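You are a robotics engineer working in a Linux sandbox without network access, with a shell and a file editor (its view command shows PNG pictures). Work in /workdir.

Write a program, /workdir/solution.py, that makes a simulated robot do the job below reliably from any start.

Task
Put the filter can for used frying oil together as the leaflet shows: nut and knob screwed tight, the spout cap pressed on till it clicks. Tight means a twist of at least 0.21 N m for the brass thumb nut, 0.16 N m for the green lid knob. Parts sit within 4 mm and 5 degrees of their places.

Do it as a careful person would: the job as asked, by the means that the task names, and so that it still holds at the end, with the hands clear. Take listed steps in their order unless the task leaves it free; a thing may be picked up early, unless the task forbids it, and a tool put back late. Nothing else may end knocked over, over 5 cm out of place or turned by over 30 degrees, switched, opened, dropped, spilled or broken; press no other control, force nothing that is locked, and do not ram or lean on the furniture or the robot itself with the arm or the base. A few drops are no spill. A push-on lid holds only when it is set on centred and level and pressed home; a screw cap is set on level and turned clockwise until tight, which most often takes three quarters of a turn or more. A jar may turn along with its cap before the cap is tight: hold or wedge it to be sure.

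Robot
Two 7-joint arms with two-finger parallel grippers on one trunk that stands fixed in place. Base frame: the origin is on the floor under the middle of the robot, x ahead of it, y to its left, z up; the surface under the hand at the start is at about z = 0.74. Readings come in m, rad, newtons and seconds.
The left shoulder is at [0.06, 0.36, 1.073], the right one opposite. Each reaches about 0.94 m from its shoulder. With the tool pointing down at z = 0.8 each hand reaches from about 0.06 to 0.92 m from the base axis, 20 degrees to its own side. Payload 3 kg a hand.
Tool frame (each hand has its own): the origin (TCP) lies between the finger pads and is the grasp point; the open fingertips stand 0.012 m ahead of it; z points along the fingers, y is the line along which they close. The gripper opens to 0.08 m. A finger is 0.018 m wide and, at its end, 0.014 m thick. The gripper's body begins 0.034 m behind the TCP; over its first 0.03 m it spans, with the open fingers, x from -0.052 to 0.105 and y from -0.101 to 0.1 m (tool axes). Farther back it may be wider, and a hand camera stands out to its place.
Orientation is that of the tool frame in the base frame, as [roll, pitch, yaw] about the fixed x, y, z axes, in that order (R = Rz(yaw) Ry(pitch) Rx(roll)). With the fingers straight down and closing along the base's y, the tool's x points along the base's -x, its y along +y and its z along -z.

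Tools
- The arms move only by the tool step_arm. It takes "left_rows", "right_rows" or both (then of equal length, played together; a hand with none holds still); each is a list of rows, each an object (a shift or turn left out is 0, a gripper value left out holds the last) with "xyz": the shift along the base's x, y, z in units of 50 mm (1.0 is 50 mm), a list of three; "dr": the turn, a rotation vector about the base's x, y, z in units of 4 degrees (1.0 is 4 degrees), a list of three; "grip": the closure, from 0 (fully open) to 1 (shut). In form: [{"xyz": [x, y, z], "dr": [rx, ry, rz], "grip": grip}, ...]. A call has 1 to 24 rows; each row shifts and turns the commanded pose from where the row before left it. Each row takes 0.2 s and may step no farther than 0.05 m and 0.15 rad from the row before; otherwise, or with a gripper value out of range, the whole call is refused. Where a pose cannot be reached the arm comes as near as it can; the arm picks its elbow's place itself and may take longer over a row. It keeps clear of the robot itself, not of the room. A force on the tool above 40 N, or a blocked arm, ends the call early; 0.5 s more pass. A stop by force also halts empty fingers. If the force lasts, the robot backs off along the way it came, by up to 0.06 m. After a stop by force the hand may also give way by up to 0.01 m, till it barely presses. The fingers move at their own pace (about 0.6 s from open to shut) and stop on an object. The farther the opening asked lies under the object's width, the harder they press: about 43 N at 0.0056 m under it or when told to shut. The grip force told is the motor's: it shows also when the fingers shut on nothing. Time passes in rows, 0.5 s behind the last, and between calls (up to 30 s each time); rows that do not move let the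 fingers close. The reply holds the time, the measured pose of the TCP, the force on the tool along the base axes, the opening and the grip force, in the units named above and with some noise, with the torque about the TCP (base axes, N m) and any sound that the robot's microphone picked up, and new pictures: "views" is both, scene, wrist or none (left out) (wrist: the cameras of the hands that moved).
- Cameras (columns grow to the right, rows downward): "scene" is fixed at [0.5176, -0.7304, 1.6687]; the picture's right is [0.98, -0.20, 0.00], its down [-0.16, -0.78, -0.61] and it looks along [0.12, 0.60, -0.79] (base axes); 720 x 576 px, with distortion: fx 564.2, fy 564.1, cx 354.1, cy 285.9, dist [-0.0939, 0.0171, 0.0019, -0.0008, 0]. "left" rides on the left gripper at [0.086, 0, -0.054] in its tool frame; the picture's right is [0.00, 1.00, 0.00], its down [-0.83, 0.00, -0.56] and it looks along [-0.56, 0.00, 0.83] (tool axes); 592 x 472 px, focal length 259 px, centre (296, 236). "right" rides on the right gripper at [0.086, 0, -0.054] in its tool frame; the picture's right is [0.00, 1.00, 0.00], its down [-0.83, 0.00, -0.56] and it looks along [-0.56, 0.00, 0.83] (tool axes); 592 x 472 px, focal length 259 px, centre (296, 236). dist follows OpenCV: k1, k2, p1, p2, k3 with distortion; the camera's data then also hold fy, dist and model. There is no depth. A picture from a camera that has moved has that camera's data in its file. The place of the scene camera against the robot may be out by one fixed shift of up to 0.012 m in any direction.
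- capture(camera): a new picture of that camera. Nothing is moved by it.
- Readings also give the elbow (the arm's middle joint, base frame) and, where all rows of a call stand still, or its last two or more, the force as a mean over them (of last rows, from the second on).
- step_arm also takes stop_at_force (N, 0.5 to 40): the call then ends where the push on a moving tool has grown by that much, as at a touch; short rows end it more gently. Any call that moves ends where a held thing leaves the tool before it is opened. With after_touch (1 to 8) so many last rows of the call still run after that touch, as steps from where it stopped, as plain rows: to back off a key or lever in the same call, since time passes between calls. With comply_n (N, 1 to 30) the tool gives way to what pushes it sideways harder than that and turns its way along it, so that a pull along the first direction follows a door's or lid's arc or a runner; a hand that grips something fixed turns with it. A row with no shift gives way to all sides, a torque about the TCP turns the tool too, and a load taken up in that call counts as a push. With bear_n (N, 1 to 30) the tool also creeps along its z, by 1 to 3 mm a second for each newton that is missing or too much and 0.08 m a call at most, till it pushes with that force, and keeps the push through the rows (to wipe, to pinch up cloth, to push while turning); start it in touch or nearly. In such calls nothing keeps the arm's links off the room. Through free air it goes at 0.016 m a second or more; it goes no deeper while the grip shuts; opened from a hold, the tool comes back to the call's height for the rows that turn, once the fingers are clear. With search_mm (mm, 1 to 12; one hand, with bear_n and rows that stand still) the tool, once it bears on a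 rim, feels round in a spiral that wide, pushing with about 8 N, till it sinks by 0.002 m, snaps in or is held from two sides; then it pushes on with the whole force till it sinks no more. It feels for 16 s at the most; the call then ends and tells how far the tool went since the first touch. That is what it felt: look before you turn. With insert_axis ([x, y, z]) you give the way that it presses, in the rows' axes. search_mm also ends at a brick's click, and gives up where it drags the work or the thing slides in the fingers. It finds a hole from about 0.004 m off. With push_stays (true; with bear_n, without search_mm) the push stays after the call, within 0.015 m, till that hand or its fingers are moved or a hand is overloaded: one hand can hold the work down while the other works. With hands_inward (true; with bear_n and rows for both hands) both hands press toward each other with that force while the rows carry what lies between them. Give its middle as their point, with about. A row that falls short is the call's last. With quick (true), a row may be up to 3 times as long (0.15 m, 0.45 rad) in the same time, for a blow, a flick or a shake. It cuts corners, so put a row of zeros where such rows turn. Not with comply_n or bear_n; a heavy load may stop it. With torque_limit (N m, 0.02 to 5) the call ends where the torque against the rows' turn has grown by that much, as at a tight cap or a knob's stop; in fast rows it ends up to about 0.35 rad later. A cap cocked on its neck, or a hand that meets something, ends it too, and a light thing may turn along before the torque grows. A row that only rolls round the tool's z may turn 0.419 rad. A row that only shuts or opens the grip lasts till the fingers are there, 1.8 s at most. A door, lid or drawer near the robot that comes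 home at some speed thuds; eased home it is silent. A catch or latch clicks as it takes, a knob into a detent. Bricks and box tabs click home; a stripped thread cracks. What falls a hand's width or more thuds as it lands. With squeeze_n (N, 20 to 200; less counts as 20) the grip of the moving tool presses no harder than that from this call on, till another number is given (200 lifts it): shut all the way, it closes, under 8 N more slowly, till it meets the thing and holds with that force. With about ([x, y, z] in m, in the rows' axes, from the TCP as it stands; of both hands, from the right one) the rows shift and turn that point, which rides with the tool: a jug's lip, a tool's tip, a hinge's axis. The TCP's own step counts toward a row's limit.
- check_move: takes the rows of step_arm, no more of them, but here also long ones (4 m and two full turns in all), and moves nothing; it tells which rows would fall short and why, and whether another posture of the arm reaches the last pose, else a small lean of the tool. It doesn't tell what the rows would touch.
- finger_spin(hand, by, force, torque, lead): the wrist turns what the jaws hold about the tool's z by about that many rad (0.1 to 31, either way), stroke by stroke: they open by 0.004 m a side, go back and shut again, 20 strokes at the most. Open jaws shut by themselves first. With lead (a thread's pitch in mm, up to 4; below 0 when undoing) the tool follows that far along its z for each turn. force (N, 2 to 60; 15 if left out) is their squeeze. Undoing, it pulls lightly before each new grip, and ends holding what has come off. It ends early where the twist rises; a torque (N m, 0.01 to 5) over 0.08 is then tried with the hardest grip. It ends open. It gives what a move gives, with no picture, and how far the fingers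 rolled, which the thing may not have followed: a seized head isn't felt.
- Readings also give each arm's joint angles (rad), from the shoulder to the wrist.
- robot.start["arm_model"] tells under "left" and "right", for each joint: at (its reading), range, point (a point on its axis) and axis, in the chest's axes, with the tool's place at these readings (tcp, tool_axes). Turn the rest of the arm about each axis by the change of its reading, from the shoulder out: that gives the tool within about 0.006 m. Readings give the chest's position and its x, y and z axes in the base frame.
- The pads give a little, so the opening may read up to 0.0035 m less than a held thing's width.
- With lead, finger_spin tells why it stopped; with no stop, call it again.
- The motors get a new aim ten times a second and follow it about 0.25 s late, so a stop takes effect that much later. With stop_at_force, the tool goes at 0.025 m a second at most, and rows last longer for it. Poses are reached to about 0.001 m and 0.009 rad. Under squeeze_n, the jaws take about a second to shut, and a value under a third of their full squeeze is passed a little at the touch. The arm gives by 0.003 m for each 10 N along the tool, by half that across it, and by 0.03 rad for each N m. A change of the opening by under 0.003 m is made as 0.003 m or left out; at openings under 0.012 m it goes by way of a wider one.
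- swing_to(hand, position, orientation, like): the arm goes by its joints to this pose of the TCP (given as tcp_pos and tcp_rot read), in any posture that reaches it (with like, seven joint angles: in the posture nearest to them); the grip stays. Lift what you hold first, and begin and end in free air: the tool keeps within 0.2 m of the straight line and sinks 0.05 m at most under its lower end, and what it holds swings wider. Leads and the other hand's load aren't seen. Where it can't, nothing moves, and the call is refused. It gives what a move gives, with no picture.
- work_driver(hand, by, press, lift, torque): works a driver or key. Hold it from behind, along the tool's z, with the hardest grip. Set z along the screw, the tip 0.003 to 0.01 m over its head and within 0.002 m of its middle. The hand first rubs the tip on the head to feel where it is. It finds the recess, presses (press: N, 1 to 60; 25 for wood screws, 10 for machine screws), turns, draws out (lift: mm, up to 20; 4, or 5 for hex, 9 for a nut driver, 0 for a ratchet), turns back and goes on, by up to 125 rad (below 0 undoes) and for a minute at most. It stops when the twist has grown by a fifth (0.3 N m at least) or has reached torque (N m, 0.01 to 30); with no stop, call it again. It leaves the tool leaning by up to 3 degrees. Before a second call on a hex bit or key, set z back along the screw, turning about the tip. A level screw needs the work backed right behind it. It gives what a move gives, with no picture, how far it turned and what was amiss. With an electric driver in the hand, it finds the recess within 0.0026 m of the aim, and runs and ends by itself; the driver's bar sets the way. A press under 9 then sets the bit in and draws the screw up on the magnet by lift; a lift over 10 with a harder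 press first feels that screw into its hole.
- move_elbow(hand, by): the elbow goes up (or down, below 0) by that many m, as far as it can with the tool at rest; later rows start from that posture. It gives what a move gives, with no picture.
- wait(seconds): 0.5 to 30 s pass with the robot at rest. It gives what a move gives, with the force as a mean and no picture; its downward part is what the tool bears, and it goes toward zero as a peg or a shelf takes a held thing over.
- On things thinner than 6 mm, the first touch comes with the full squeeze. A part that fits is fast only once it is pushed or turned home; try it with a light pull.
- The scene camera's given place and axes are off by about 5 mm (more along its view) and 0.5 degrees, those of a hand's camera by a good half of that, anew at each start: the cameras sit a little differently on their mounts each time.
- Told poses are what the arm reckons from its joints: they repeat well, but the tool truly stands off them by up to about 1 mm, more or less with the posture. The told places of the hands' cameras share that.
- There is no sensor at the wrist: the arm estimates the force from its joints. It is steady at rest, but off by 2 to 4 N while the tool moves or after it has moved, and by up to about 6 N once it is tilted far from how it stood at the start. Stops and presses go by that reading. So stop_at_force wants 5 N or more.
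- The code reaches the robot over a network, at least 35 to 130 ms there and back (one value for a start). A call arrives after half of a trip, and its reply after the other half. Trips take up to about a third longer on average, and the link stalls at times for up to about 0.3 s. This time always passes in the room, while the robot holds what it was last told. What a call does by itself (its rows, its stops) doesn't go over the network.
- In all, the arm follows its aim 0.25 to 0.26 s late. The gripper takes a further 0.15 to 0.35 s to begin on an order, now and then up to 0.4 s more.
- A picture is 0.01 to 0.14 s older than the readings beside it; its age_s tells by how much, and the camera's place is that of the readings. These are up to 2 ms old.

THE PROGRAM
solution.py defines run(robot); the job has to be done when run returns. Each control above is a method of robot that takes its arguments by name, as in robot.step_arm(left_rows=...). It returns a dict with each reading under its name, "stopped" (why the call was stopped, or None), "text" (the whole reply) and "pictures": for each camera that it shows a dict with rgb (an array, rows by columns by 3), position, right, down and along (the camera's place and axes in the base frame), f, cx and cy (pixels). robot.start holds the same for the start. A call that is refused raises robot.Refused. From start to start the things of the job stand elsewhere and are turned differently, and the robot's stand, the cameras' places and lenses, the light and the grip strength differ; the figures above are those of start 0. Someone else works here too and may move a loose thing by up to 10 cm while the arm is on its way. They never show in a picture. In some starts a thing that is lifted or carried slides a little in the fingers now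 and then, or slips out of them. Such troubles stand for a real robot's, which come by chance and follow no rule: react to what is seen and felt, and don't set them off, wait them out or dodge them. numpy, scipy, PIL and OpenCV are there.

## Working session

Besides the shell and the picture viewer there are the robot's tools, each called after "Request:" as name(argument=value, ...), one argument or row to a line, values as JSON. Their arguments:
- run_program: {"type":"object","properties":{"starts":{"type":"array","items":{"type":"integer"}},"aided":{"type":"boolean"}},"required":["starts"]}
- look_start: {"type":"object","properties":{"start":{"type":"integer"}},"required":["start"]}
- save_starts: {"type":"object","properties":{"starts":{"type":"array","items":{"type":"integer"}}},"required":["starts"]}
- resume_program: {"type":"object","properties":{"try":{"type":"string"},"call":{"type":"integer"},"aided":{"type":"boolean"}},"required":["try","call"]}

Start 0 reads:
t: 0.0
left_tcp_pos: [0.5441, 0.1582, 1.0985]
left_tcp_rot: [3.141, 0.0, -3.141]
left_contact_force: [0.0, 0.0, 0.0]
left_ft_torque: [0.0, 0.0, 0.0]
left_opening: 0.0799
left_grip_force: 0.2
left_joint angles: [0.309, -0.089, 0.084, 2.101, 0.009, 1.129, 0.389]
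left_elbow: [0.109, 0.3369, 1.3949]
right_tcp_pos: [0.5346, -0.3979, 1.0251]
right_tcp_rot: [3.142, 0.0, -3.142]
right_contact_force: [0.0, 0.0, 0.0]
right_ft_torque: [0.0, 0.0, 0.0]
right_opening: 0.0799
right_grip_force: 0.0
right_joint angles: [-0.086, -0.157, 0.007, 2.375, 0.002, 0.923, -0.08]
right_elbow: [0.0919, -0.3621, 1.3979]
chest position: [-0.0001, 0.0001, 1.0731]
chest axes: [[1.0, 0.0004, 0.0], [-0.0004, 1.0, 0.0], [0.0, 0.0, 1.0]]
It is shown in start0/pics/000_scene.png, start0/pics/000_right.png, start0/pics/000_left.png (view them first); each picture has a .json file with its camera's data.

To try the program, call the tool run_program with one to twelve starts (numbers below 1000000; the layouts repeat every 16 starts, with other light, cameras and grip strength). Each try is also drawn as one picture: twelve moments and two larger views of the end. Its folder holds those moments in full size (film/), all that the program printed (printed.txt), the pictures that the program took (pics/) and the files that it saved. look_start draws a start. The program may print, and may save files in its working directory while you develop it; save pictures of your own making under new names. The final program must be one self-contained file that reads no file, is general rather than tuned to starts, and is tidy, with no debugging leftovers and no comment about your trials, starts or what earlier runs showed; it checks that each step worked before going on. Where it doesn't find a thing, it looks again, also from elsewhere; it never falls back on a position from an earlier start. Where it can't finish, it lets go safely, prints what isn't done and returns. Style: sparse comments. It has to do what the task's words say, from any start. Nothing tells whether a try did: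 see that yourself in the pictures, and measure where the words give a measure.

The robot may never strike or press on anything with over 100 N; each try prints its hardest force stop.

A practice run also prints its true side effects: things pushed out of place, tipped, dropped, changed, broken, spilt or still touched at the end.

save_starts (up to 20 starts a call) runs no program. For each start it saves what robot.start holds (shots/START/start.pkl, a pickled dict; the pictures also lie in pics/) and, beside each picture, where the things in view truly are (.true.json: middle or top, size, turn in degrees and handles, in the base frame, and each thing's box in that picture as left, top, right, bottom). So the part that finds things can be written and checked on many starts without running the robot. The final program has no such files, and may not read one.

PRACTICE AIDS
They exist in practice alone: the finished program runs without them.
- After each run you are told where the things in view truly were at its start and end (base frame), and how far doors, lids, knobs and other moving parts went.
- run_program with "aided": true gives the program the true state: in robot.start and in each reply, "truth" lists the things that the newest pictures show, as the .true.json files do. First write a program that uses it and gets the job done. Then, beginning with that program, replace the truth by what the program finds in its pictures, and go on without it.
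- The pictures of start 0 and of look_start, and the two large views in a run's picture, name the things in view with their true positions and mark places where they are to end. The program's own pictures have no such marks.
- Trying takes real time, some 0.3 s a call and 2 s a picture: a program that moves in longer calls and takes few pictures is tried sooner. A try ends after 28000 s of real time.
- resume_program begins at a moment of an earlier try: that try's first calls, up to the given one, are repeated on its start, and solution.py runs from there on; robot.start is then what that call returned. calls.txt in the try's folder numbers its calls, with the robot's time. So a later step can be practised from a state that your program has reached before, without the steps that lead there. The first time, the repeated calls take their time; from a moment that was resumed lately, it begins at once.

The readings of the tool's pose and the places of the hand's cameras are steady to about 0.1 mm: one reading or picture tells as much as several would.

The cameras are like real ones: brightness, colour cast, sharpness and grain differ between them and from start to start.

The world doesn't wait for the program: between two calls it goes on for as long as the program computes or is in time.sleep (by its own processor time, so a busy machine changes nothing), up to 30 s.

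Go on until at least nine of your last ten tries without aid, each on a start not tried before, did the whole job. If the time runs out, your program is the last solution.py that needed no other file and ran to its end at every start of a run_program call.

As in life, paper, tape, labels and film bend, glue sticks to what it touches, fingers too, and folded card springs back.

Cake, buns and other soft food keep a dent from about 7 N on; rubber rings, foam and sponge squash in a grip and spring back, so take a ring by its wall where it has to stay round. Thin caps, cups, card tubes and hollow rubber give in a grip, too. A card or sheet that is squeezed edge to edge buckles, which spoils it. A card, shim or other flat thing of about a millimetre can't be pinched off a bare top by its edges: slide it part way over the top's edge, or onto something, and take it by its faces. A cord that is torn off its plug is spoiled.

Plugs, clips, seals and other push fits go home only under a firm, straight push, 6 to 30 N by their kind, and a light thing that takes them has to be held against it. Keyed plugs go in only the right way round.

```bash
cd /workdir; ls -laR . | head -50; cat start0/pics/*.json; nproc; free -g; python3 -V
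```

```text
.:
total 16
drwxr-xr-x  4 agent agent 4096 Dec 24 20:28 .
drwxr-xr-x 22 root  root  4096 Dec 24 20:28 ..
drwxr-xr-x  2 agent agent 4096 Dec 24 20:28 pics
drwxr-xr-x  3 agent agent 4096 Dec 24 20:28 start0

./pics:
total 8
drwxr-xr-x 2 agent agent 4096 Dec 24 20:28 .
drwxr-xr-x 4 agent agent 4096 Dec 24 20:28 ..

./start0:
total 12
drwxr-xr-x 3 agent agent 4096 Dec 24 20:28 .
drwxr-xr-x 4 agent agent 4096 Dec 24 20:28 ..
drwxr-xr-x 2 agent agent 4096 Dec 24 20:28 pics

./start0/pics:
total 1388
drwxr-xr-x 2 agent agent   4096 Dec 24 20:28 .
drwxr-xr-x 3 agent agent   4096 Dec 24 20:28 ..
-rw-r--r-- 1 agent agent    197 Jan  1  1970 000_left.json
-rw-r--r-- 1 agent agent 329972 Jan  1  1970 000_left.png
-rw-r--r-- 1 agent agent    198 Jan  1  1970 000_right.json
-rw-r--r-- 1 agent agent 425446 Jan  1  1970 000_right.png
-rw-r--r-- 1 agent agent    276 Jan  1  1970 000_scene.json
-rw-r--r-- 1 agent agent 641583 Jan  1  1970 000_scene.png
{"position": [0.4581, 0.1585, 1.1536], "right": [-0.0003, 1.0, -0.0011], "down": [0.8269, 0.0009, 0.5623], "along": [0.5623, -0.0008, -0.8269], "f": 258.7, "cx": 296.0, "cy": 236.0, "age_s": 0.079}{"position": [0.4487, -0.3987, 1.0787], "right": [-0.0011, 1.0, -0.0014], "down": [0.8273, 0.0016, 0.5617], "along": [0.5617, -0.0006, -0.8273], "f": 258.7, "cx": 296.0, "cy": 236.0, "age_s": 0.093}{"position": [0.5176, -0.7304, 1.6687], "right": [0.9794, -0.2021, 0.0], "down": [-0.16, -0.7754, -0.6109], "along": [0.1235, 0.5983, -0.7917], "f": 564.2, "cx": 354.1, "cy": 285.9, "fy": 564.1, "dist": [-0.0939, 0.0171, 0.0019, -0.0008, 0], "model": "radial", "age_s": 0.075}2
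               total        used        free      shared  buff/cache   available
Mem:               3           0           3           0           0           3
Swap:              0           0           0
Python 3.13.15
```

View /workdir/start0/pics/000_scene.png

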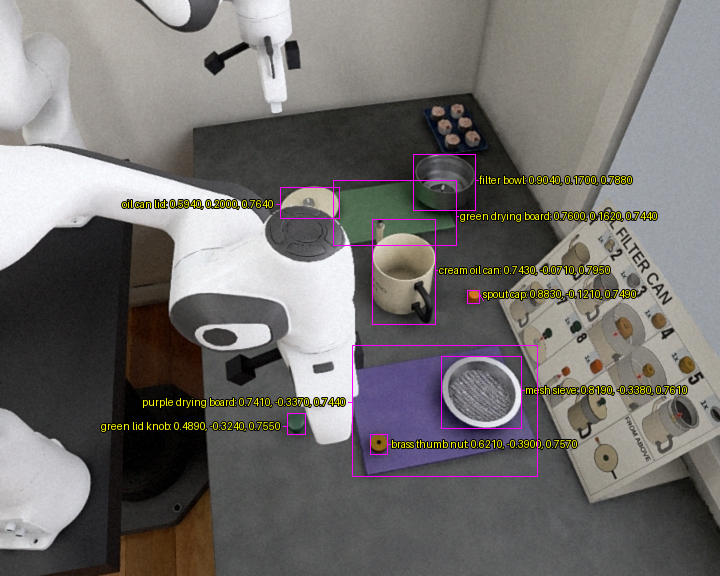

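View /workdir/start0/pics/000_right.png

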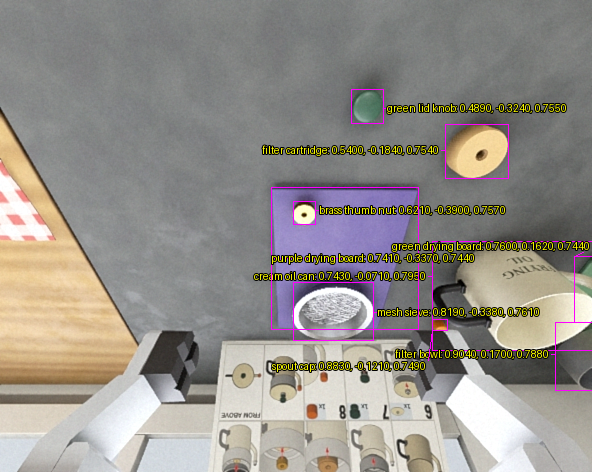

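View /workdir/start0/pics/000_left.png

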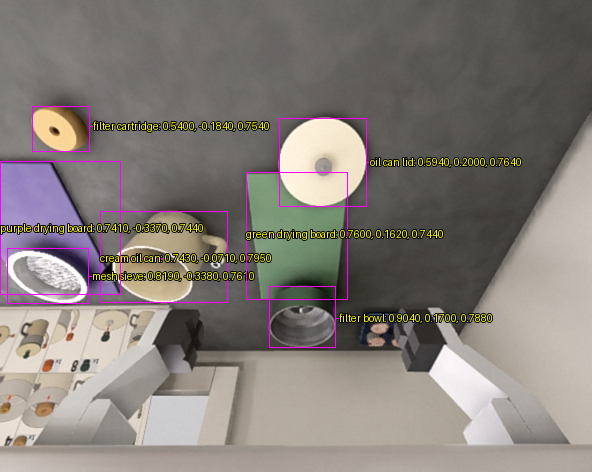

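Request:
save_starts(
  starts=[0,1,2,3,4,5,6,7,8,9,10,11,12,13,14,15],
)

```text
shots/0: start.pkl, pics/000_scene.true.json, pics/000_right.true.json, pics/000_left.true.json
shots/1: start.pkl, pics/000_scene.true.json, pics/000_right.true.json, pics/000_left.true.json
shots/2: start.pkl, pics/000_scene.true.json, pics/000_right.true.json, pics/000_left.true.json
shots/3: start.pkl, pics/000_scene.true.json, pics/000_right.true.json, pics/000_left.true.json
shots/4: start.pkl, pics/000_scene.true.json, pics/000_right.true.json, pics/000_left.true.json
shots/5: start.pkl, pics/000_scene.true.json, pics/000_right.true.json, pics/000_left.true.json
shots/6: start.pkl, pics/000_scene.true.json, pics/000_right.true.json, pics/000_left.true.json
shots/7: start.pkl, pics/000_scene.true.json, pics/000_right.true.json, pics/000_left.true.json
shots/8: start.pkl, pics/000_scene.true.json, pics/000_right.true.json, pics/000_left.true.json
shots/9: start.pkl, pics/000_scene.true.json, pics/000_right.true.json, pics/000_left.true.json
shots/10: start.pkl, pics/000_scene.true.json, pics/000_right.true.json, pics/000_left.true.json
shots/11: start.pkl, pics/000_scene.true.json, pics/000_right.true.json, pics/000_left.true.json
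shots/12: start.pkl, pics/000_scene.true.json, pics/000_right.true.json, pics/000_left.true.json
shots/13: start.pkl, pics/000_scene.true.json, pics/000_right.true.json, pics/000_left.true.json
shots/14: start.pkl, pics/000_scene.true.json, pics/000_right.true.json, pics/000_left.true.json
shots/15: start.pkl, pics/000_scene.true.json, pics/000_right.true.json, pics/000_left.true.json
```

```bash
cd /workdir; ls shots/0 shots/0/pics; cat shots/0/pics/000_scene.true.json; echo; cat shots/0/pics/000_right.true.json; python3 -c "
import pickle
d=pickle.load(open('shots/0/start.pkl','rb'))
for k,v in d.items():
    if k=='pictures': print({c:list(p) for c,p in v.items()})
    else: print(k,v)
"; pip list 2>/dev/null
```

```text
shots/0:
pics
start.pkl

shots/0/pics:
000_left.json
000_left.png
000_left.true.json
000_right.json
000_right.png
000_right.true.json
000_scene.json
000_scene.png
000_scene.true.json
{"time_s": 0.0, "things": [{"name": "cream oil can", "centre": [0.743, -0.071, 0.795], "size": [0.232, 0.12, 0.11], "yaw": -77.0, "tilt": 0, "foot_top_z": [0.74, 0.85], "box": [372, 219, 435, 324]}, {"name": "filter bowl", "centre": [0.904, 0.17, 0.788], "size": [0.133, 0.133, 0.08], "yaw": -109.0, "tilt": 0, "foot_top_z": [0.748, 0.828], "box": [413, 154, 475, 210]}, {"name": "filter cartridge", "centre": [0.54, -0.184, 0.754], "size": [0.058, 0.058, 0.028], "yaw": -167.0, "tilt": 0, "foot_top_z": [0.74, 0.768]}, {"name": "mesh sieve", "centre": [0.819, -0.338, 0.761], "size": [0.14, 0.14, 0.027], "yaw": 89.0, "tilt": 0, "foot_top_z": [0.748, 0.775], "box": [441, 356, 521, 428]}, {"name": "oil can lid", "centre": [0.594, 0.2, 0.764], "size": [0.136, 0.136, 0.037], "yaw": 18.0, "tilt": 6, "foot_top_z": [0.736, 0.792], "box": [280, 187, 339, 218]}, {"name": "brass thumb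 nut", "centre": [0.621, -0.39, 0.757], "size": [0.03, 0.03, 0.018], "yaw": 89.0, "tilt": 0, "foot_top_z": [0.748, 0.766], "box": [370, 434, 387, 454]}, {"name": "green lid knob", "centre": [0.489, -0.324, 0.755], "size": [0.032, 0.032, 0.03], "yaw": 9.0, "tilt": 0, "foot_top_z": [0.74, 0.77], "box": [287, 413, 305, 434]}, {"name": "spout cap", "centre": [0.883, -0.121, 0.749], "size": [0.022, 0.022, 0.018], "yaw": 72.0, "tilt": 0, "foot_top_z": [0.74, 0.758], "box": [467, 290, 479, 303]}, {"name": "purple drying board", "centre": [0.741, -0.337, 0.744], "size": [0.2, 0.3, 0.008], "yaw": -91.0, "tilt": 0, "foot_top_z": [0.74, 0.748], "box": [352, 345, 537, 476]}, {"name": "green drying board", "centre": [0.76, 0.162, 0.744], "size": [0.17, 0.3, 0.008], "yaw": -90.0, "tilt": 0, "foot_top_z": [0.74, 0.748], "box": [333, 180, 456, 245]}]}
{"time_s": 0.0, "things": [{"name": "cream oil can", "centre": [0.743, -0.071, 0.795], "size": [0.232, 0.12, 0.11], "yaw": -77.0, "tilt": 0, "foot_top_z": [0.74, 0.85], "box": [432, 241, 592, 350]}, {"name": "filter bowl", "centre": [0.904, 0.17, 0.788], "size": [0.133, 0.133, 0.08], "yaw": -109.0, "tilt": 0, "foot_top_z": [0.748, 0.828], "box": [555, 322, 592, 390]}, {"name": "filter cartridge", "centre": [0.54, -0.184, 0.754], "size": [0.058, 0.058, 0.028], "yaw": -167.0, "tilt": 0, "foot_top_z": [0.74, 0.768], "box": [445, 124, 508, 178]}, {"name": "mesh sieve", "centre": [0.819, -0.338, 0.761], "size": [0.14, 0.14, 0.027], "yaw": 89.0, "tilt": 0, "foot_top_z": [0.748, 0.775], "box": [293, 282, 373, 340]}, {"name": "oil can lid", "centre": [0.594, 0.2, 0.764], "size": [0.136, 0.136, 0.037], "yaw": 18.0, "tilt": 6, "foot_top_z": [0.736, 0.792]}, {"name": "brass thumb nut", "centre": [0.621, -0.39, 0.757], "size": [0.03, 0.03, 0.018], "yaw":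 89.0, "tilt": 0, "foot_top_z": [0.748, 0.766], "box": [293, 201, 315, 224]}, {"name": "green lid knob", "centre": [0.489, -0.324, 0.755], "size": [0.032, 0.032, 0.03], "yaw": 9.0, "tilt": 0, "foot_top_z": [0.74, 0.77], "box": [351, 89, 383, 123]}, {"name": "spout cap", "centre": [0.883, -0.121, 0.749], "size": [0.022, 0.022, 0.018], "yaw": 72.0, "tilt": 0, "foot_top_z": [0.74, 0.758], "box": [432, 319, 447, 330]}, {"name": "purple drying board", "centre": [0.741, -0.337, 0.744], "size": [0.2, 0.3, 0.008], "yaw": -91.0, "tilt": 0, "foot_top_z": [0.74, 0.748], "box": [271, 187, 418, 329]}, {"name": "green drying board", "centre": [0.76, 0.162, 0.744], "size": [0.17, 0.3, 0.008], "yaw": -90.0, "tilt": 0, "foot_top_z": [0.74, 0.748], "box": [574, 256, 592, 322]}]}stopped None
text t: 0.0
left_tcp_pos: [0.5441, 0.1582, 1.0985]
left_tcp_rot: [3.141, 0.0, -3.141]
left_contact_force: [0.0, 0.0, 0.0]
left_ft_torque: [0.0, 0.0, 0.0]
left_opening: 0.0799
left_grip_force: 0.2
left_joint angles: [0.309, -0.089, 0.084, 2.101, 0.009, 1.129, 0.389]
left_elbow: [0.109, 0.3369, 1.3949]
right_tcp_pos: [0.5346, -0.3979, 1.0251]
right_tcp_rot: [3.142, 0.0, -3.142]
right_contact_force: [0.0, 0.0, 0.0]
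right_ft_torque: [0.0, 0.0, 0.0]
right_opening: 0.0799
right_grip_force: 0.0
right_joint angles: [-0.086, -0.157, 0.007, 2.375, 0.002, 0.923, -0.08]
right_elbow: [0.0919, -0.3621, 1.3979]
chest position: [-0.0001, 0.0001, 1.0731]
chest axes: [[1.0, 0.0004, 0.0], [-0.0004, 1.0, 0.0], [0.0, 0.0, 1.0]]
t 0.0
left_tcp_pos [0.5441, 0.1582, 1.0985]
left_tcp_rot [3.141, 0.0, -3.141]
left_contact_force [0.0, 0.0, 0.0]
left_ft_torque [0.0, 0.0, 0.0]
left_opening 0.0799
left_grip_force 0.2
left_joint angles [0.309, -0.089, 0.084, 2.101, 0.009, 1.129, 0.389]
left_elbow [0.109, 0.3369, 1.3949]
right_tcp_pos [0.5346, -0.3979, 1.0251]
right_tcp_rot [3.142, 0.0, -3.142]
right_contact_force [0.0, 0.0, 0.0]
right_ft_torque [0.0, 0.0, 0.0]
right_opening 0.0799
right_grip_force 0.0
right_joint angles [-0.086, -0.157, 0.007, 2.375, 0.002, 0.923, -0.08]
right_elbow [0.0919, -0.3621, 1.3979]
chest position [-0.0001, 0.0001, 1.0731]
chest axes [[1.0, 0.0004, 0.0], [-0.0004, 1.0, 0.0], [0.0, 0.0, 1.0]]
{'scene': ['position', 'right', 'down', 'along', 'f', 'cx', 'cy', 'fy', 'dist', 'model', 'age_s', 'rgb'], 'right': ['position', 'right', 'down', 'along', 'f', 'cx', 'cy', 'age_s', 'rgb'], 'left': ['position', 'right', 'down', 'along', 'f', 'cx', 'cy', 'age_s', 'rgb']}
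arm_model {'left': {'at': [0.30857, -0.08866, 0.08447, 2.10068, 0.00838, 1.1294, 0.38886], 'range': [[-2.86234, 2.86234], [-1.72788, 1.72788], [-2.86234, 2.86234], [0.10472, 3.03687], [-2.86234, 2.86234], [-0.57596, 3.12414], [-3.64774, 2.07694]], 'point': [[0.06, 0.36, 0.0], [0.06, 0.36, 0.0], [0.0333, 0.3685, 0.3148], [0.1092, 0.337, 0.322], [0.4628, 0.1913, 0.2325], [0.4628, 0.1913, 0.2325], [0.5442, 0.1579, 0.1255]], 'axis': [[0.0, 0.0, -1.0], [0.3038, 0.9527, 0.0], [0.0844, -0.0269, -0.9961], [0.3827, 0.9238, 0.0075], [-0.8365, 0.3431, 0.4273], [0.3794, 0.9252, -0.0001], [0.0002, 0.0, 1.0]], 'slides': [False, False, False, False, False, False, False], 'tcp': [0.5442, 0.1579, 0.0255], 'tool_axes': [[-1.0, 0.0002, 0.0002], [0.0002, 1.0, 0.0], [-0.0002, 0.0, -1.0]]}, 'right': {'at': [-0.08604, -0.15708, 0.00646, 2.37557, 0.00105, 0.92398, -0.08063], 'range': [[-2.86234, 2.86234], [-1.72788, 1.72788], [-2.86234, 2.86234], [0.10472, 3.03687], [-2.86234, 2.86234], [-0.57596, 3.12414], [-3.64774, 2.07694]], 'point': [[0.06, -0.36, 0.0], [0.06, -0.36, 0.0], [0.0107, -0.3557, 0.3121], [0.092, -0.3622, 0.325], [0.4468, -0.3907, 0.1591], [0.4468, -0.3907, 0.1591], [0.5344, -0.3978, 0.052]], 'axis': [[0.0, 0.0, 1.0], [0.086, 0.9963, 0.0], [-0.1559, 0.0135, 0.9877], [0.0796, 0.9968, -0.001], [0.7949, -0.0641, -0.6034], [0.0802, 0.9968, -0.0002], [-0.0008, -0.0001, -1.0]], 'slides': [False, False, False, False, False, False, False], 'tcp': [0.5344, -0.3978, -0.048], 'tool_axes': [[-1.0, -0.0004, 0.0008], [-0.0004, 1.0, -0.0001], [-0.0008, -0.0001, -1.0]]}}
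```

```bash
cd /workdir; mkdir -p w; python3 -c "
import cv2,numpy as np
for g in range(4):
    ims=[cv2.imread(f'shots/{s}/pics/000_scene.png') for s in range(4*g,4*g+4)]
    cv2.imwrite(f'w/sc{g}.png',np.vstack([np.hstack(ims[:2]),np.hstack(ims[2:])]))
"
```

```text
(no output)
```

View /workdir/w/sc0.png

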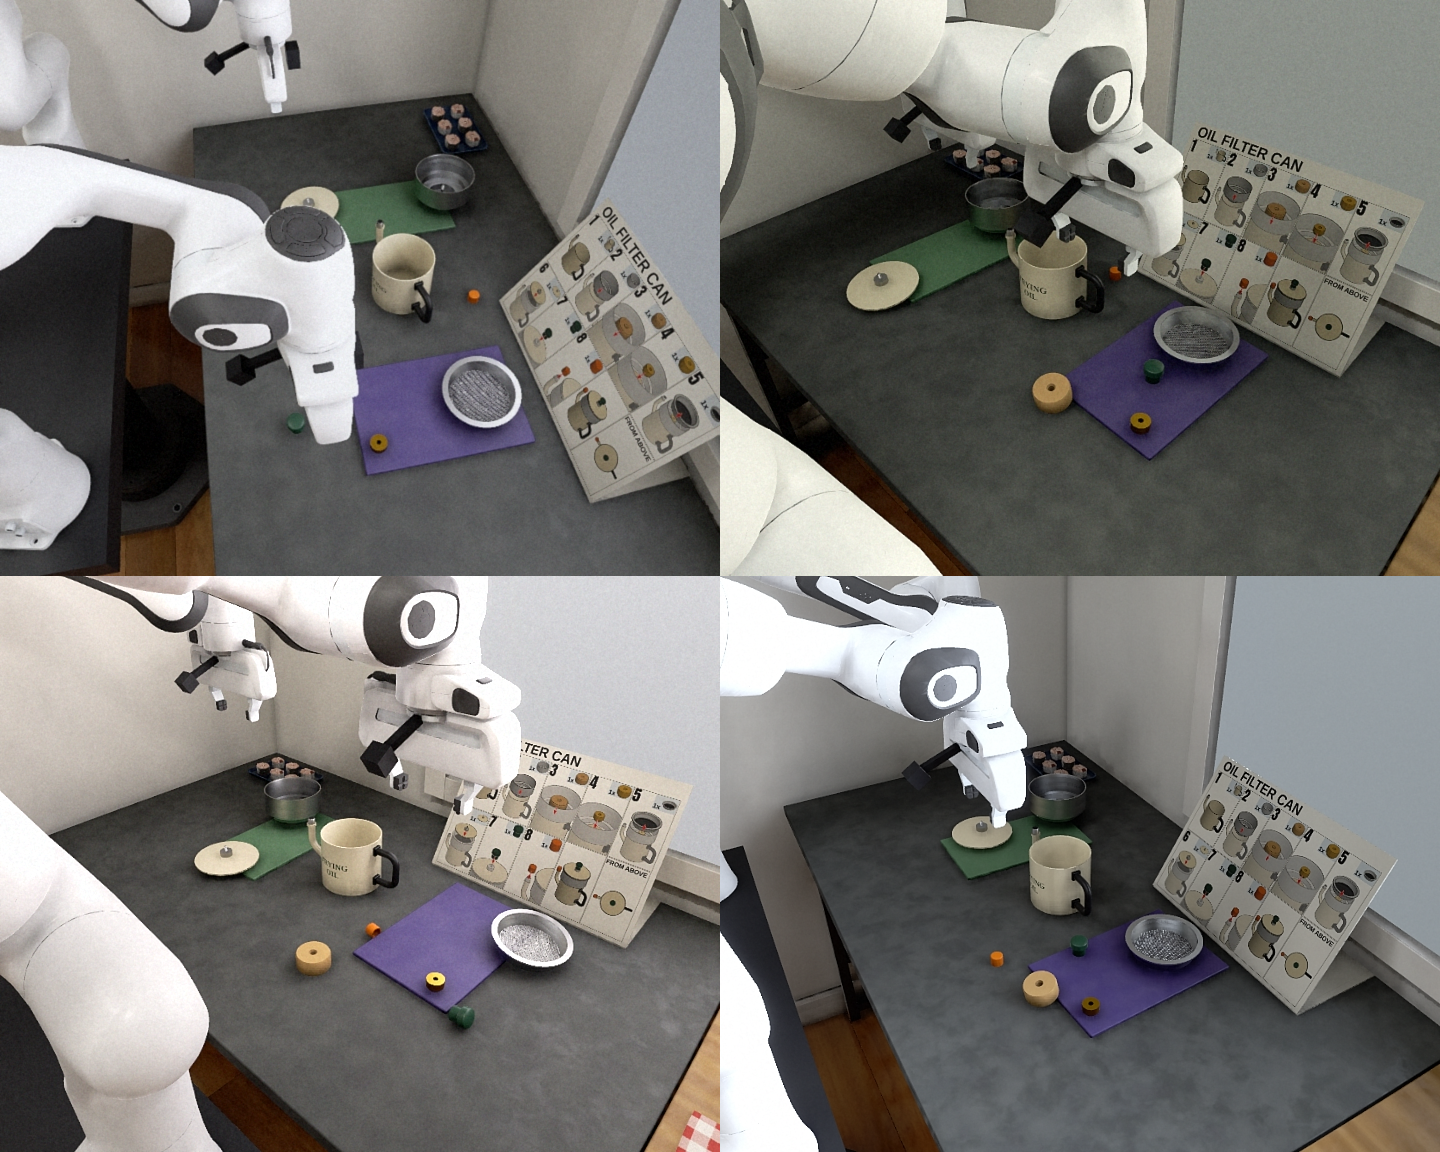

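```bash
cd /workdir; python3 -c "
import json,pickle
T={}
for s in range(16):
    for c in ['scene','right','left']:
        for t in json.load(open(f'shots/{s}/pics/000_{c}.true.json'))['things']:
            T.setdefault(t['name'],{})[s]=t
for n,d in T.items():
    print(n)
    for s,t in sorted(d.items()): print('  ',s,t['centre'],t['size'],t['yaw'],t['tilt'],t['foot_top_z'],[k for k in t if k not in('name','centre','size','yaw','tilt','foot_top_z','box')])
for s in range(16):
    d=pickle.load(open(f'shots/{s}/start.pkl','rb'))
    print(s,d['left_tcp_pos'],d['right_tcp_pos'],d['chest position'],d['pictures']['scene']['position'],d['pictures']['scene']['f'],d['pictures']['left']['f'],d['pictures']['left']['rgb'].shape)
"
```

```text
cream oil can
   0 [0.743, -0.071, 0.795] [0.232, 0.12, 0.11] -77.0 0 [0.74, 0.85] []
   1 [0.664, 0.018, 0.795] [0.232, 0.12, 0.11] -87.0 0 [0.74, 0.85] []
   2 [0.669, -0.076, 0.795] [0.232, 0.12, 0.11] -85.0 0 [0.74, 0.85] []
   3 [0.7, -0.028, 0.795] [0.232, 0.12, 0.11] -90.0 0 [0.74, 0.85] []
   4 [0.661, -0.034, 0.795] [0.232, 0.12, 0.11] -87.0 0 [0.74, 0.85] []
   5 [0.65, -0.028, 0.795] [0.232, 0.12, 0.11] -90.0 0 [0.74, 0.85] []
   6 [0.707, 0.076, 0.795] [0.232, 0.12, 0.11] -90.0 0 [0.74, 0.85] []
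   7 [0.725, 0.01, 0.795] [0.232, 0.12, 0.11] -92.0 0 [0.74, 0.85] []
   8 [0.698, 0.017, 0.795] [0.232, 0.12, 0.11] -91.0 0 [0.74, 0.85] []
   9 [0.65, -0.013, 0.795] [0.232, 0.12, 0.11] -87.0 0 [0.74, 0.85] []
   10 [0.652, 0.033, 0.795] [0.232, 0.12, 0.11] -91.0 0 [0.74, 0.85] []
   11 [0.648, -0.068, 0.795] [0.232, 0.12, 0.11] -89.0 0 [0.74, 0.85] []
   12 [0.65, 0.123, 0.795] [0.232, 0.12, 0.11] -87.0 0 [0.74, 0.85] []
   13 [0.703, 0.077, 0.795] [0.232, 0.12, 0.11] -90.0 0 [0.74, 0.85] []
   14 [0.681, -0.036, 0.795] [0.232, 0.12, 0.11] -96.0 0 [0.74, 0.85] []
   15 [0.646, 0.143, 0.795] [0.232, 0.12, 0.11] -93.0 0 [0.74, 0.85] []
filter bowl
   0 [0.904, 0.17, 0.788] [0.133, 0.133, 0.08] -109.0 0 [0.748, 0.828] []
   1 [0.754, 0.272, 0.788] [0.133, 0.133, 0.08] 95.0 0 [0.748, 0.828] []
   2 [0.759, 0.202, 0.788] [0.133, 0.133, 0.08] -112.0 0 [0.748, 0.828] []
   3 [0.843, 0.247, 0.788] [0.133, 0.133, 0.08] -105.0 0 [0.748, 0.828] []
   4 [0.773, 0.249, 0.788] [0.133, 0.133, 0.08] 44.0 0 [0.748, 0.828] []
   5 [0.768, 0.275, 0.788] [0.133, 0.133, 0.08] 167.0 0 [0.748, 0.828] []
   6 [0.838, 0.295, 0.788] [0.133, 0.133, 0.08] 173.0 0 [0.748, 0.828] []
   7 [0.832, 0.317, 0.788] [0.133, 0.133, 0.08] -143.0 0 [0.748, 0.828] []
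   8 [0.867, 0.077, 0.78] [0.133, 0.133, 0.08] -147.0 0 [0.74, 0.82] []
   9 [0.683, 0.314, 0.788] [0.133, 0.133, 0.08] 26.0 0 [0.748, 0.828] []
   10 [0.821, 0.322, 0.786] [0.133, 0.133, 0.08] -131.0 11 [0.728, 0.843] []
   11 [0.752, 0.233, 0.788] [0.133, 0.133, 0.08] -30.0 0 [0.748, 0.828] []
   12 [0.718, 0.458, 0.786] [0.133, 0.133, 0.08] 51.0 12 [0.727, 0.845] []
   13 [0.914, 0.147, 0.78] [0.133, 0.133, 0.08] -60.0 0 [0.74, 0.82] []
   14 [0.822, 0.28, 0.788] [0.133, 0.133, 0.08] -91.0 0 [0.748, 0.828] []
   15 [0.825, 0.199, 0.78] [0.133, 0.133, 0.08] 152.0 0 [0.74, 0.82] []
filter cartridge
   0 [0.54, -0.184, 0.754] [0.058, 0.058, 0.028] -167.0 0 [0.74, 0.768] []
   1 [0.486, -0.157, 0.759] [0.058, 0.058, 0.028] 34.0 10 [0.738, 0.779] []
   2 [0.439, -0.206, 0.754] [0.058, 0.058, 0.028] 158.0 0 [0.74, 0.768] []
   3 [0.536, -0.258, 0.759] [0.058, 0.058, 0.028] 85.0 11 [0.739, 0.779] []
   4 [0.494, -0.078, 0.754] [0.058, 0.058, 0.028] 89.0 0 [0.74, 0.768] []
   5 [0.503, 0.05, 0.754] [0.058, 0.058, 0.028] -134.0 0 [0.74, 0.768] []
   6 [0.415, -0.203, 0.754] [0.058, 0.058, 0.028] -138.0 0 [0.74, 0.768] []
   7 [0.869, -0.121, 0.759] [0.058, 0.058, 0.028] -172.0 10 [0.739, 0.778] []
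   8 [0.575, -0.17, 0.762] [0.058, 0.058, 0.028] -2.0 0 [0.748, 0.776] []
   9 [0.791, -0.014, 0.754] [0.058, 0.058, 0.028] 20.0 0 [0.74, 0.768] []
   10 [0.446, -0.145, 0.754] [0.058, 0.058, 0.028] 98.0 0 [0.74, 0.768] []
   11 [0.787, -0.022, 0.754] [0.058, 0.058, 0.028] -105.0 0 [0.74, 0.768] []
   12 [0.778, 0.182, 0.754] [0.058, 0.058, 0.028] 81.0 0 [0.74, 0.768] []
   13 [0.459, -0.109, 0.754] [0.058, 0.058, 0.028] 2.0 0 [0.74, 0.768] []
   14 [0.464, -0.153, 0.754] [0.058, 0.058, 0.028] -4.0 0 [0.74, 0.768] []
   15 [0.418, -0.264, 0.754] [0.058, 0.058, 0.028] -162.0 0 [0.74, 0.768] []
mesh sieve
   0 [0.819, -0.338, 0.761] [0.14, 0.14, 0.027] 89.0 0 [0.748, 0.775] []
   1 [0.731, -0.246, 0.761] [0.14, 0.14, 0.027] 87.0 0 [0.748, 0.775] []
   2 [0.716, -0.453, 0.76] [0.14, 0.14, 0.027] -121.0 7 [0.735, 0.785] []
   3 [0.782, -0.267, 0.761] [0.14, 0.14, 0.027] 94.0 0 [0.748, 0.775] []
   4 [0.73, -0.366, 0.761] [0.14, 0.14, 0.027] 3.0 0 [0.748, 0.775] []
   5 [0.733, -0.278, 0.761] [0.14, 0.14, 0.027] 90.0 0 [0.748, 0.775] []
   6 [0.757, -0.266, 0.761] [0.14, 0.14, 0.027] 0.0 0 [0.748, 0.775] []
   7 [0.814, -0.308, 0.761] [0.14, 0.14, 0.027] -128.0 0 [0.748, 0.775] []
   8 [0.742, -0.22, 0.761] [0.14, 0.14, 0.027] 79.0 0 [0.748, 0.775] []
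   9 [0.728, -0.343, 0.761] [0.14, 0.14, 0.027] 3.0 0 [0.748, 0.775] []
   10 [0.737, -0.224, 0.761] [0.14, 0.14, 0.027] 91.0 0 [0.748, 0.775] []
   11 [0.696, -0.291, 0.761] [0.14, 0.14, 0.027] -179.0 0 [0.748, 0.775] []
   12 [0.711, -0.18, 0.761] [0.14, 0.14, 0.027] -90.0 0 [0.748, 0.775] []
   13 [0.783, -0.178, 0.761] [0.14, 0.14, 0.027] 90.0 0 [0.748, 0.775] []
   14 [0.748, -0.262, 0.761] [0.14, 0.14, 0.027] -164.0 0 [0.748, 0.775] []
   15 [0.643, -0.095, 0.761] [0.14, 0.14, 0.027] 3.0 0 [0.748, 0.775] []
oil can lid
   0 [0.594, 0.2, 0.764] [0.136, 0.136, 0.037] 18.0 6 [0.736, 0.792] []
   1 [0.459, 0.267, 0.764] [0.136, 0.136, 0.037] -162.0 6 [0.737, 0.792] []
   2 [0.531, 0.16, 0.766] [0.136, 0.136, 0.037] -167.0 0 [0.748, 0.785] []
   3 [0.653, 0.256, 0.766] [0.136, 0.136, 0.037] 33.0 0 [0.748, 0.785] []
   4 [0.52, 0.208, 0.766] [0.136, 0.136, 0.037] 164.0 0 [0.748, 0.785] []
   5 [0.832, 0.031, 0.758] [0.136, 0.136, 0.037] -67.0 0 [0.74, 0.777] []
   6 [0.554, 0.215, 0.763] [0.136, 0.136, 0.037] -88.0 4 [0.737, 0.789] []
   7 [0.596, 0.284, 0.766] [0.136, 0.136, 0.037] -122.0 8 [0.735, 0.796] []
   8 [0.712, 0.36, 0.766] [0.136, 0.136, 0.037] 83.0 8 [0.737, 0.794] []
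   9 [0.495, 0.159, 0.763] [0.136, 0.136, 0.037] -90.0 5 [0.738, 0.789] []
   10 [0.471, 0.267, 0.764] [0.136, 0.136, 0.037] -162.0 5 [0.737, 0.79] []
   11 [0.481, 0.095, 0.763] [0.136, 0.136, 0.037] -22.0 5 [0.737, 0.79] []
   12 [0.463, 0.317, 0.763] [0.136, 0.136, 0.037] 144.0 5 [0.737, 0.789] []
   13 [0.609, 0.325, 0.766] [0.136, 0.136, 0.037] 146.0 0 [0.748, 0.785] []
   14 [0.572, 0.196, 0.766] [0.136, 0.136, 0.037] -91.0 0 [0.748, 0.785] []
   15 [0.711, 0.44, 0.766] [0.136, 0.136, 0.037] -141.0 0 [0.748, 0.785] []
brass thumb nut
   0 [0.621, -0.39, 0.757] [0.03, 0.03, 0.018] 89.0 0 [0.748, 0.766] []
   1 [0.531, -0.291, 0.757] [0.03, 0.03, 0.018] 87.0 0 [0.748, 0.766] []
   2 [0.527, -0.391, 0.757] [0.03, 0.03, 0.018] 89.0 0 [0.748, 0.766] []
   3 [0.588, -0.335, 0.757] [0.03, 0.03, 0.018] 94.0 0 [0.748, 0.766] []
   4 [0.535, -0.333, 0.757] [0.03, 0.03, 0.018] 90.0 0 [0.748, 0.766] []
   5 [0.535, -0.333, 0.757] [0.03, 0.03, 0.018] 90.0 0 [0.748, 0.766] []
   6 [0.585, -0.233, 0.757] [0.03, 0.03, 0.018] 90.0 0 [0.748, 0.766] []
   7 [0.63, -0.284, 0.757] [0.03, 0.03, 0.018] 87.0 0 [0.748, 0.766] []
   8 [0.585, -0.283, 0.757] [0.03, 0.03, 0.018] 90.0 0 [0.748, 0.766] []
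   9 [0.517, -0.341, 0.757] [0.03, 0.03, 0.018] 96.0 0 [0.748, 0.766] []
   10 [0.54, -0.283, 0.757] [0.03, 0.03, 0.018] 91.0 0 [0.748, 0.766] []
   11 [0.528, -0.386, 0.757] [0.03, 0.03, 0.018] 91.0 0 [0.748, 0.766] []
   12 [0.535, -0.183, 0.757] [0.03, 0.03, 0.018] 90.0 0 [0.748, 0.766] []
   13 [0.585, -0.233, 0.757] [0.03, 0.03, 0.018] 90.0 0 [0.748, 0.766] []
   14 [0.585, -0.333, 0.757] [0.03, 0.03, 0.018] 90.0 0 [0.748, 0.766] []
   15 [0.535, -0.183, 0.757] [0.03, 0.03, 0.018] 90.0 0 [0.748, 0.766] []
green lid knob
   0 [0.489, -0.324, 0.755] [0.032, 0.032, 0.03] 9.0 0 [0.74, 0.77] []
   1 [0.622, -0.242, 0.763] [0.032, 0.032, 0.03] -51.0 0 [0.748, 0.778] []
   2 [0.5, -0.461, 0.755] [0.032, 0.032, 0.03] -8.0 76 [0.73, 0.78] []
   3 [0.644, -0.199, 0.763] [0.032, 0.032, 0.03] -156.0 0 [0.748, 0.778] []
   4 [0.577, -0.451, 0.755] [0.032, 0.032, 0.03] 129.0 0 [0.74, 0.77] []
   5 [0.609, -0.395, 0.755] [0.032, 0.032, 0.03] -140.0 0 [0.74, 0.77] []
   6 [0.736, -0.146, 0.763] [0.032, 0.032, 0.03] -145.0 0 [0.748, 0.778] []
   7 [0.439, -0.132, 0.755] [0.032, 0.032, 0.03] -78.0 0 [0.74, 0.77] []
   8 [0.472, -0.087, 0.755] [0.032, 0.032, 0.03] 16.0 0 [0.74, 0.77] []
   9 [0.511, -0.286, 0.763] [0.032, 0.032, 0.03] -105.0 0 [0.748, 0.778] []
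   10 [0.701, -0.342, 0.755] [0.032, 0.032, 0.03] -78.0 77 [0.733, 0.776] []
   11 [0.45, -0.194, 0.755] [0.032, 0.032, 0.03] 3.0 0 [0.74, 0.77] []
   12 [0.598, -0.089, 0.763] [0.032, 0.032, 0.03] 133.0 0 [0.748, 0.778] []
   13 [0.564, -0.299, 0.755] [0.032, 0.032, 0.03] -117.0 0 [0.74, 0.77] []
   14 [0.633, -0.431, 0.755] [0.032, 0.032, 0.03] -94.0 0 [0.74, 0.77] []
   15 [0.742, -0.248, 0.755] [0.032, 0.032, 0.03] -147.0 78 [0.73, 0.78] []
spout cap
   0 [0.883, -0.121, 0.749] [0.022, 0.022, 0.018] 72.0 0 [0.74, 0.758] []
   1 [0.792, -0.019, 0.749] [0.022, 0.022, 0.018] 157.0 0 [0.74, 0.758] []
   2 [0.565, -0.226, 0.751] [0.022, 0.022, 0.018] -9.0 89 [0.735, 0.766] []
   3 [0.507, -0.143, 0.749] [0.022, 0.022, 0.018] -165.0 0 [0.74, 0.758] []
   4 [0.564, -0.1, 0.749] [0.022, 0.022, 0.018] -159.0 0 [0.74, 0.758] []
   5 [0.772, -0.15, 0.749] [0.022, 0.022, 0.018] 172.0 0 [0.74, 0.758] []
   6 [0.542, 0.029, 0.749] [0.022, 0.022, 0.018] -106.0 0 [0.74, 0.758] []
   7 [0.51, -0.101, 0.749] [0.022, 0.022, 0.018] -146.0 0 [0.74, 0.758] []
   8 [0.522, -0.318, 0.749] [0.022, 0.022, 0.018] -153.0 0 [0.74, 0.758] []
   9 [0.761, -0.083, 0.749] [0.022, 0.022, 0.018] 163.0 0 [0.74, 0.758] []
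   10 [0.527, 0.126, 0.749] [0.022, 0.022, 0.018] -173.0 0 [0.74, 0.758] []
   11 [0.529, -0.041, 0.749] [0.022, 0.022, 0.018] -5.0 0 [0.74, 0.758] []
   12 [0.406, -0.229, 0.749] [0.022, 0.022, 0.018] 149.0 0 [0.74, 0.758] []
   13 [0.699, -0.057, 0.751] [0.022, 0.022, 0.018] -177.0 89 [0.735, 0.766] []
   14 [0.815, -0.373, 0.757] [0.022, 0.022, 0.018] 6.0 0 [0.748, 0.766] []
   15 [0.362, -0.036, 0.749] [0.022, 0.022, 0.018] -74.0 0 [0.74, 0.758] []
purple drying board
   0 [0.741, -0.337, 0.744] [0.2, 0.3, 0.008] -91.0 0 [0.74, 0.748] []
   1 [0.653, -0.242, 0.744] [0.2, 0.3, 0.008] -93.0 0 [0.74, 0.748] []
   2 [0.649, -0.339, 0.744] [0.2, 0.3, 0.008] -91.0 0 [0.74, 0.748] []
   3 [0.704, -0.272, 0.744] [0.2, 0.3, 0.008] -86.0 0 [0.74, 0.748] []
   4 [0.655, -0.278, 0.744] [0.2, 0.3, 0.008] -90.0 0 [0.74, 0.748] []
   5 [0.655, -0.278, 0.744] [0.2, 0.3, 0.008] -90.0 0 [0.74, 0.748] []
   6 [0.705, -0.178, 0.744] [0.2, 0.3, 0.008] -90.0 0 [0.74, 0.748] []
   7 [0.752, -0.235, 0.744] [0.2, 0.3, 0.008] -93.0 0 [0.74, 0.748] []
   8 [0.705, -0.228, 0.744] [0.2, 0.3, 0.008] -90.0 0 [0.74, 0.748] []
   9 [0.631, -0.273, 0.744] [0.2, 0.3, 0.008] -84.0 0 [0.74, 0.748] []
   10 [0.659, -0.226, 0.744] [0.2, 0.3, 0.008] -89.0 0 [0.74, 0.748] []
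   11 [0.648, -0.329, 0.744] [0.2, 0.3, 0.008] -89.0 0 [0.74, 0.748] []
   12 [0.655, -0.128, 0.744] [0.2, 0.3, 0.008] -90.0 0 [0.74, 0.748] []
   13 [0.705, -0.178, 0.744] [0.2, 0.3, 0.008] -90.0 0 [0.74, 0.748] []
   14 [0.705, -0.278, 0.744] [0.2, 0.3, 0.008] -90.0 0 [0.74, 0.748] []
   15 [0.655, -0.128, 0.744] [0.2, 0.3, 0.008] -90.0 0 [0.74, 0.748] []
green drying board
   0 [0.76, 0.162, 0.744] [0.17, 0.3, 0.008] -90.0 0 [0.74, 0.748] []
   1 [0.63, 0.268, 0.744] [0.17, 0.3, 0.008] -95.0 0 [0.74, 0.748] []
   2 [0.674, 0.154, 0.744] [0.17, 0.3, 0.008] -89.0 0 [0.74, 0.748] []
   3 [0.711, 0.198, 0.744] [0.17, 0.3, 0.008] -91.0 0 [0.74, 0.748] []
   4 [0.626, 0.215, 0.744] [0.17, 0.3, 0.008] -89.0 0 [0.74, 0.748] []
   5 [0.655, 0.212, 0.744] [0.17, 0.3, 0.008] -90.0 0 [0.74, 0.748] []
   6 [0.711, 0.319, 0.744] [0.17, 0.3, 0.008] -92.0 0 [0.74, 0.748] []
   7 [0.752, 0.265, 0.744] [0.17, 0.3, 0.008] -94.0 0 [0.74, 0.748] []
   8 [0.714, 0.269, 0.744] [0.17, 0.3, 0.008] -90.0 0 [0.74, 0.748] []
   9 [0.67, 0.236, 0.744] [0.17, 0.3, 0.008] -82.0 0 [0.74, 0.748] []
   10 [0.655, 0.262, 0.744] [0.17, 0.3, 0.008] -90.0 0 [0.74, 0.748] []
   11 [0.647, 0.168, 0.744] [0.17, 0.3, 0.008] -83.0 0 [0.74, 0.748] []
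   12 [0.653, 0.366, 0.744] [0.17, 0.3, 0.008] -96.0 0 [0.74, 0.748] []
   13 [0.709, 0.304, 0.744] [0.17, 0.3, 0.008] -90.0 0 [0.74, 0.748] []
   14 [0.681, 0.214, 0.744] [0.17, 0.3, 0.008] -82.0 0 [0.74, 0.748] []
   15 [0.671, 0.39, 0.744] [0.17, 0.3, 0.008] -88.0 0 [0.74, 0.748] []
filter can leaflet
   4 [0.924, -0.316, 0.873] [0.42, 0.193, 0.265] -92.0 0 [0.74, 1.005] []
   11 [0.93, -0.348, 0.873] [0.42, 0.193, 0.265] -90.0 0 [0.74, 1.005] []
   12 [0.934, -0.137, 0.873] [0.42, 0.193, 0.265] -90.0 0 [0.74, 1.005] []
   15 [0.929, -0.15, 0.873] [0.42, 0.193, 0.265] -89.0 0 [0.74, 1.005] []
0 [0.5441, 0.1582, 1.0985] [0.5346, -0.3979, 1.0251] [-0.0001, 0.0001, 1.0731] [ 0.5176 -0.7304  1.6687] 564.2 258.7 (472, 592, 3)
1 [0.5811, 0.1645, 1.0182] [0.4814, -0.242, 1.0663] [0.0, 0.0, 1.073] [ 0.0387 -0.6378  1.4722] 634.5 258.7 (472, 592, 3)
2 [0.5534, 0.1, 1.0878] [0.4666, -0.3979, 1.1104] [-0.0001, 0.0001, 1.073] [-0.0505 -0.7629  1.4095] 585.2 258.7 (472, 592, 3)
3 [0.6341, 0.2498, 1.0564] [0.4772, -0.2086, 1.1089] [-0.0001, 0.0003, 1.0731] [ 0.1494 -1.051   1.6161] 717.2 258.7 (472, 592, 3)
4 [0.5005, 0.1821, 1.0604] [0.6189, -0.3045, 1.1073] [-0.0001, 0.0002, 1.0732] [ 0.2033 -0.7156  1.5141] 558.9 258.7 (472, 592, 3)
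5 [0.4897, 0.1855, 1.0957] [0.5463, -0.3415, 1.095] [0.0002, 0.0, 1.0729] [ 0.2218 -0.0321  1.7957] 612.7 258.7 (472, 592, 3)
6 [0.5288, 0.23, 1.0224] [0.4787, -0.2114, 1.034] [-0.0, 0.0, 1.073] [ 0.301  -0.7313  1.4979] 547.5 258.7 (472, 592, 3)
7 [0.6307, 0.2698, 1.1205] [0.6421, -0.205, 1.065] [0.0, 0.0, 1.073] [ 0.1863 -1.0773  1.6773] 717.2 258.7 (472, 592, 3)
8 [0.5683, 0.33, 1.059] [0.5091, -0.1356, 1.0255] [0.0, 0.0, 1.0732] [ 0.2843 -0.7355  1.9616] 717.2 258.7 (472, 592, 3)
9 [0.5197, 0.1441, 1.0228] [0.5314, -0.261, 1.1196] [0.0002, 0.0002, 1.073] [ 0.1097 -0.5734  1.6193] 717.2 258.7 (472, 592, 3)
10 [0.6681, 0.1832, 1.1092] [0.4646, -0.2175, 1.0905] [-0.0, -0.0001, 1.073] [ 0.038  -0.5918  1.4565] 616.1 258.7 (472, 592, 3)
11 [0.6267, 0.1564, 1.0919] [0.5857, -0.338, 1.0293] [-0.0, 0.0001, 1.073] [ 0.2108 -0.8834  1.4007] 574.2 258.7 (472, 592, 3)
12 [0.4396, 0.2657, 1.0466] [0.6085, -0.1286, 1.0939] [-0.0001, 0.0001, 1.073] [ 0.4286 -0.6259  1.5508] 646.4 258.7 (472, 592, 3)
13 [0.5204, 0.2869, 1.1058] [0.566, -0.2584, 1.0726] [-0.0001, -0.0, 1.073] [ 0.1076 -0.7945  2.3035] 717.2 258.7 (472, 592, 3)
14 [0.5495, 0.1985, 1.0372] [0.4648, -0.2986, 1.0648] [0.0, -0.0, 1.0731] [ 0.2154 -1.1513  1.5947] 717.2 258.7 (472, 592, 3)
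15 [0.5886, 0.3568, 1.0399] [0.631, -0.1548, 1.0484] [0.0001, 0.0003, 1.0729] [ 0.3645 -0.6567  1.5074] 546.2 258.7 (472, 592, 3)
```

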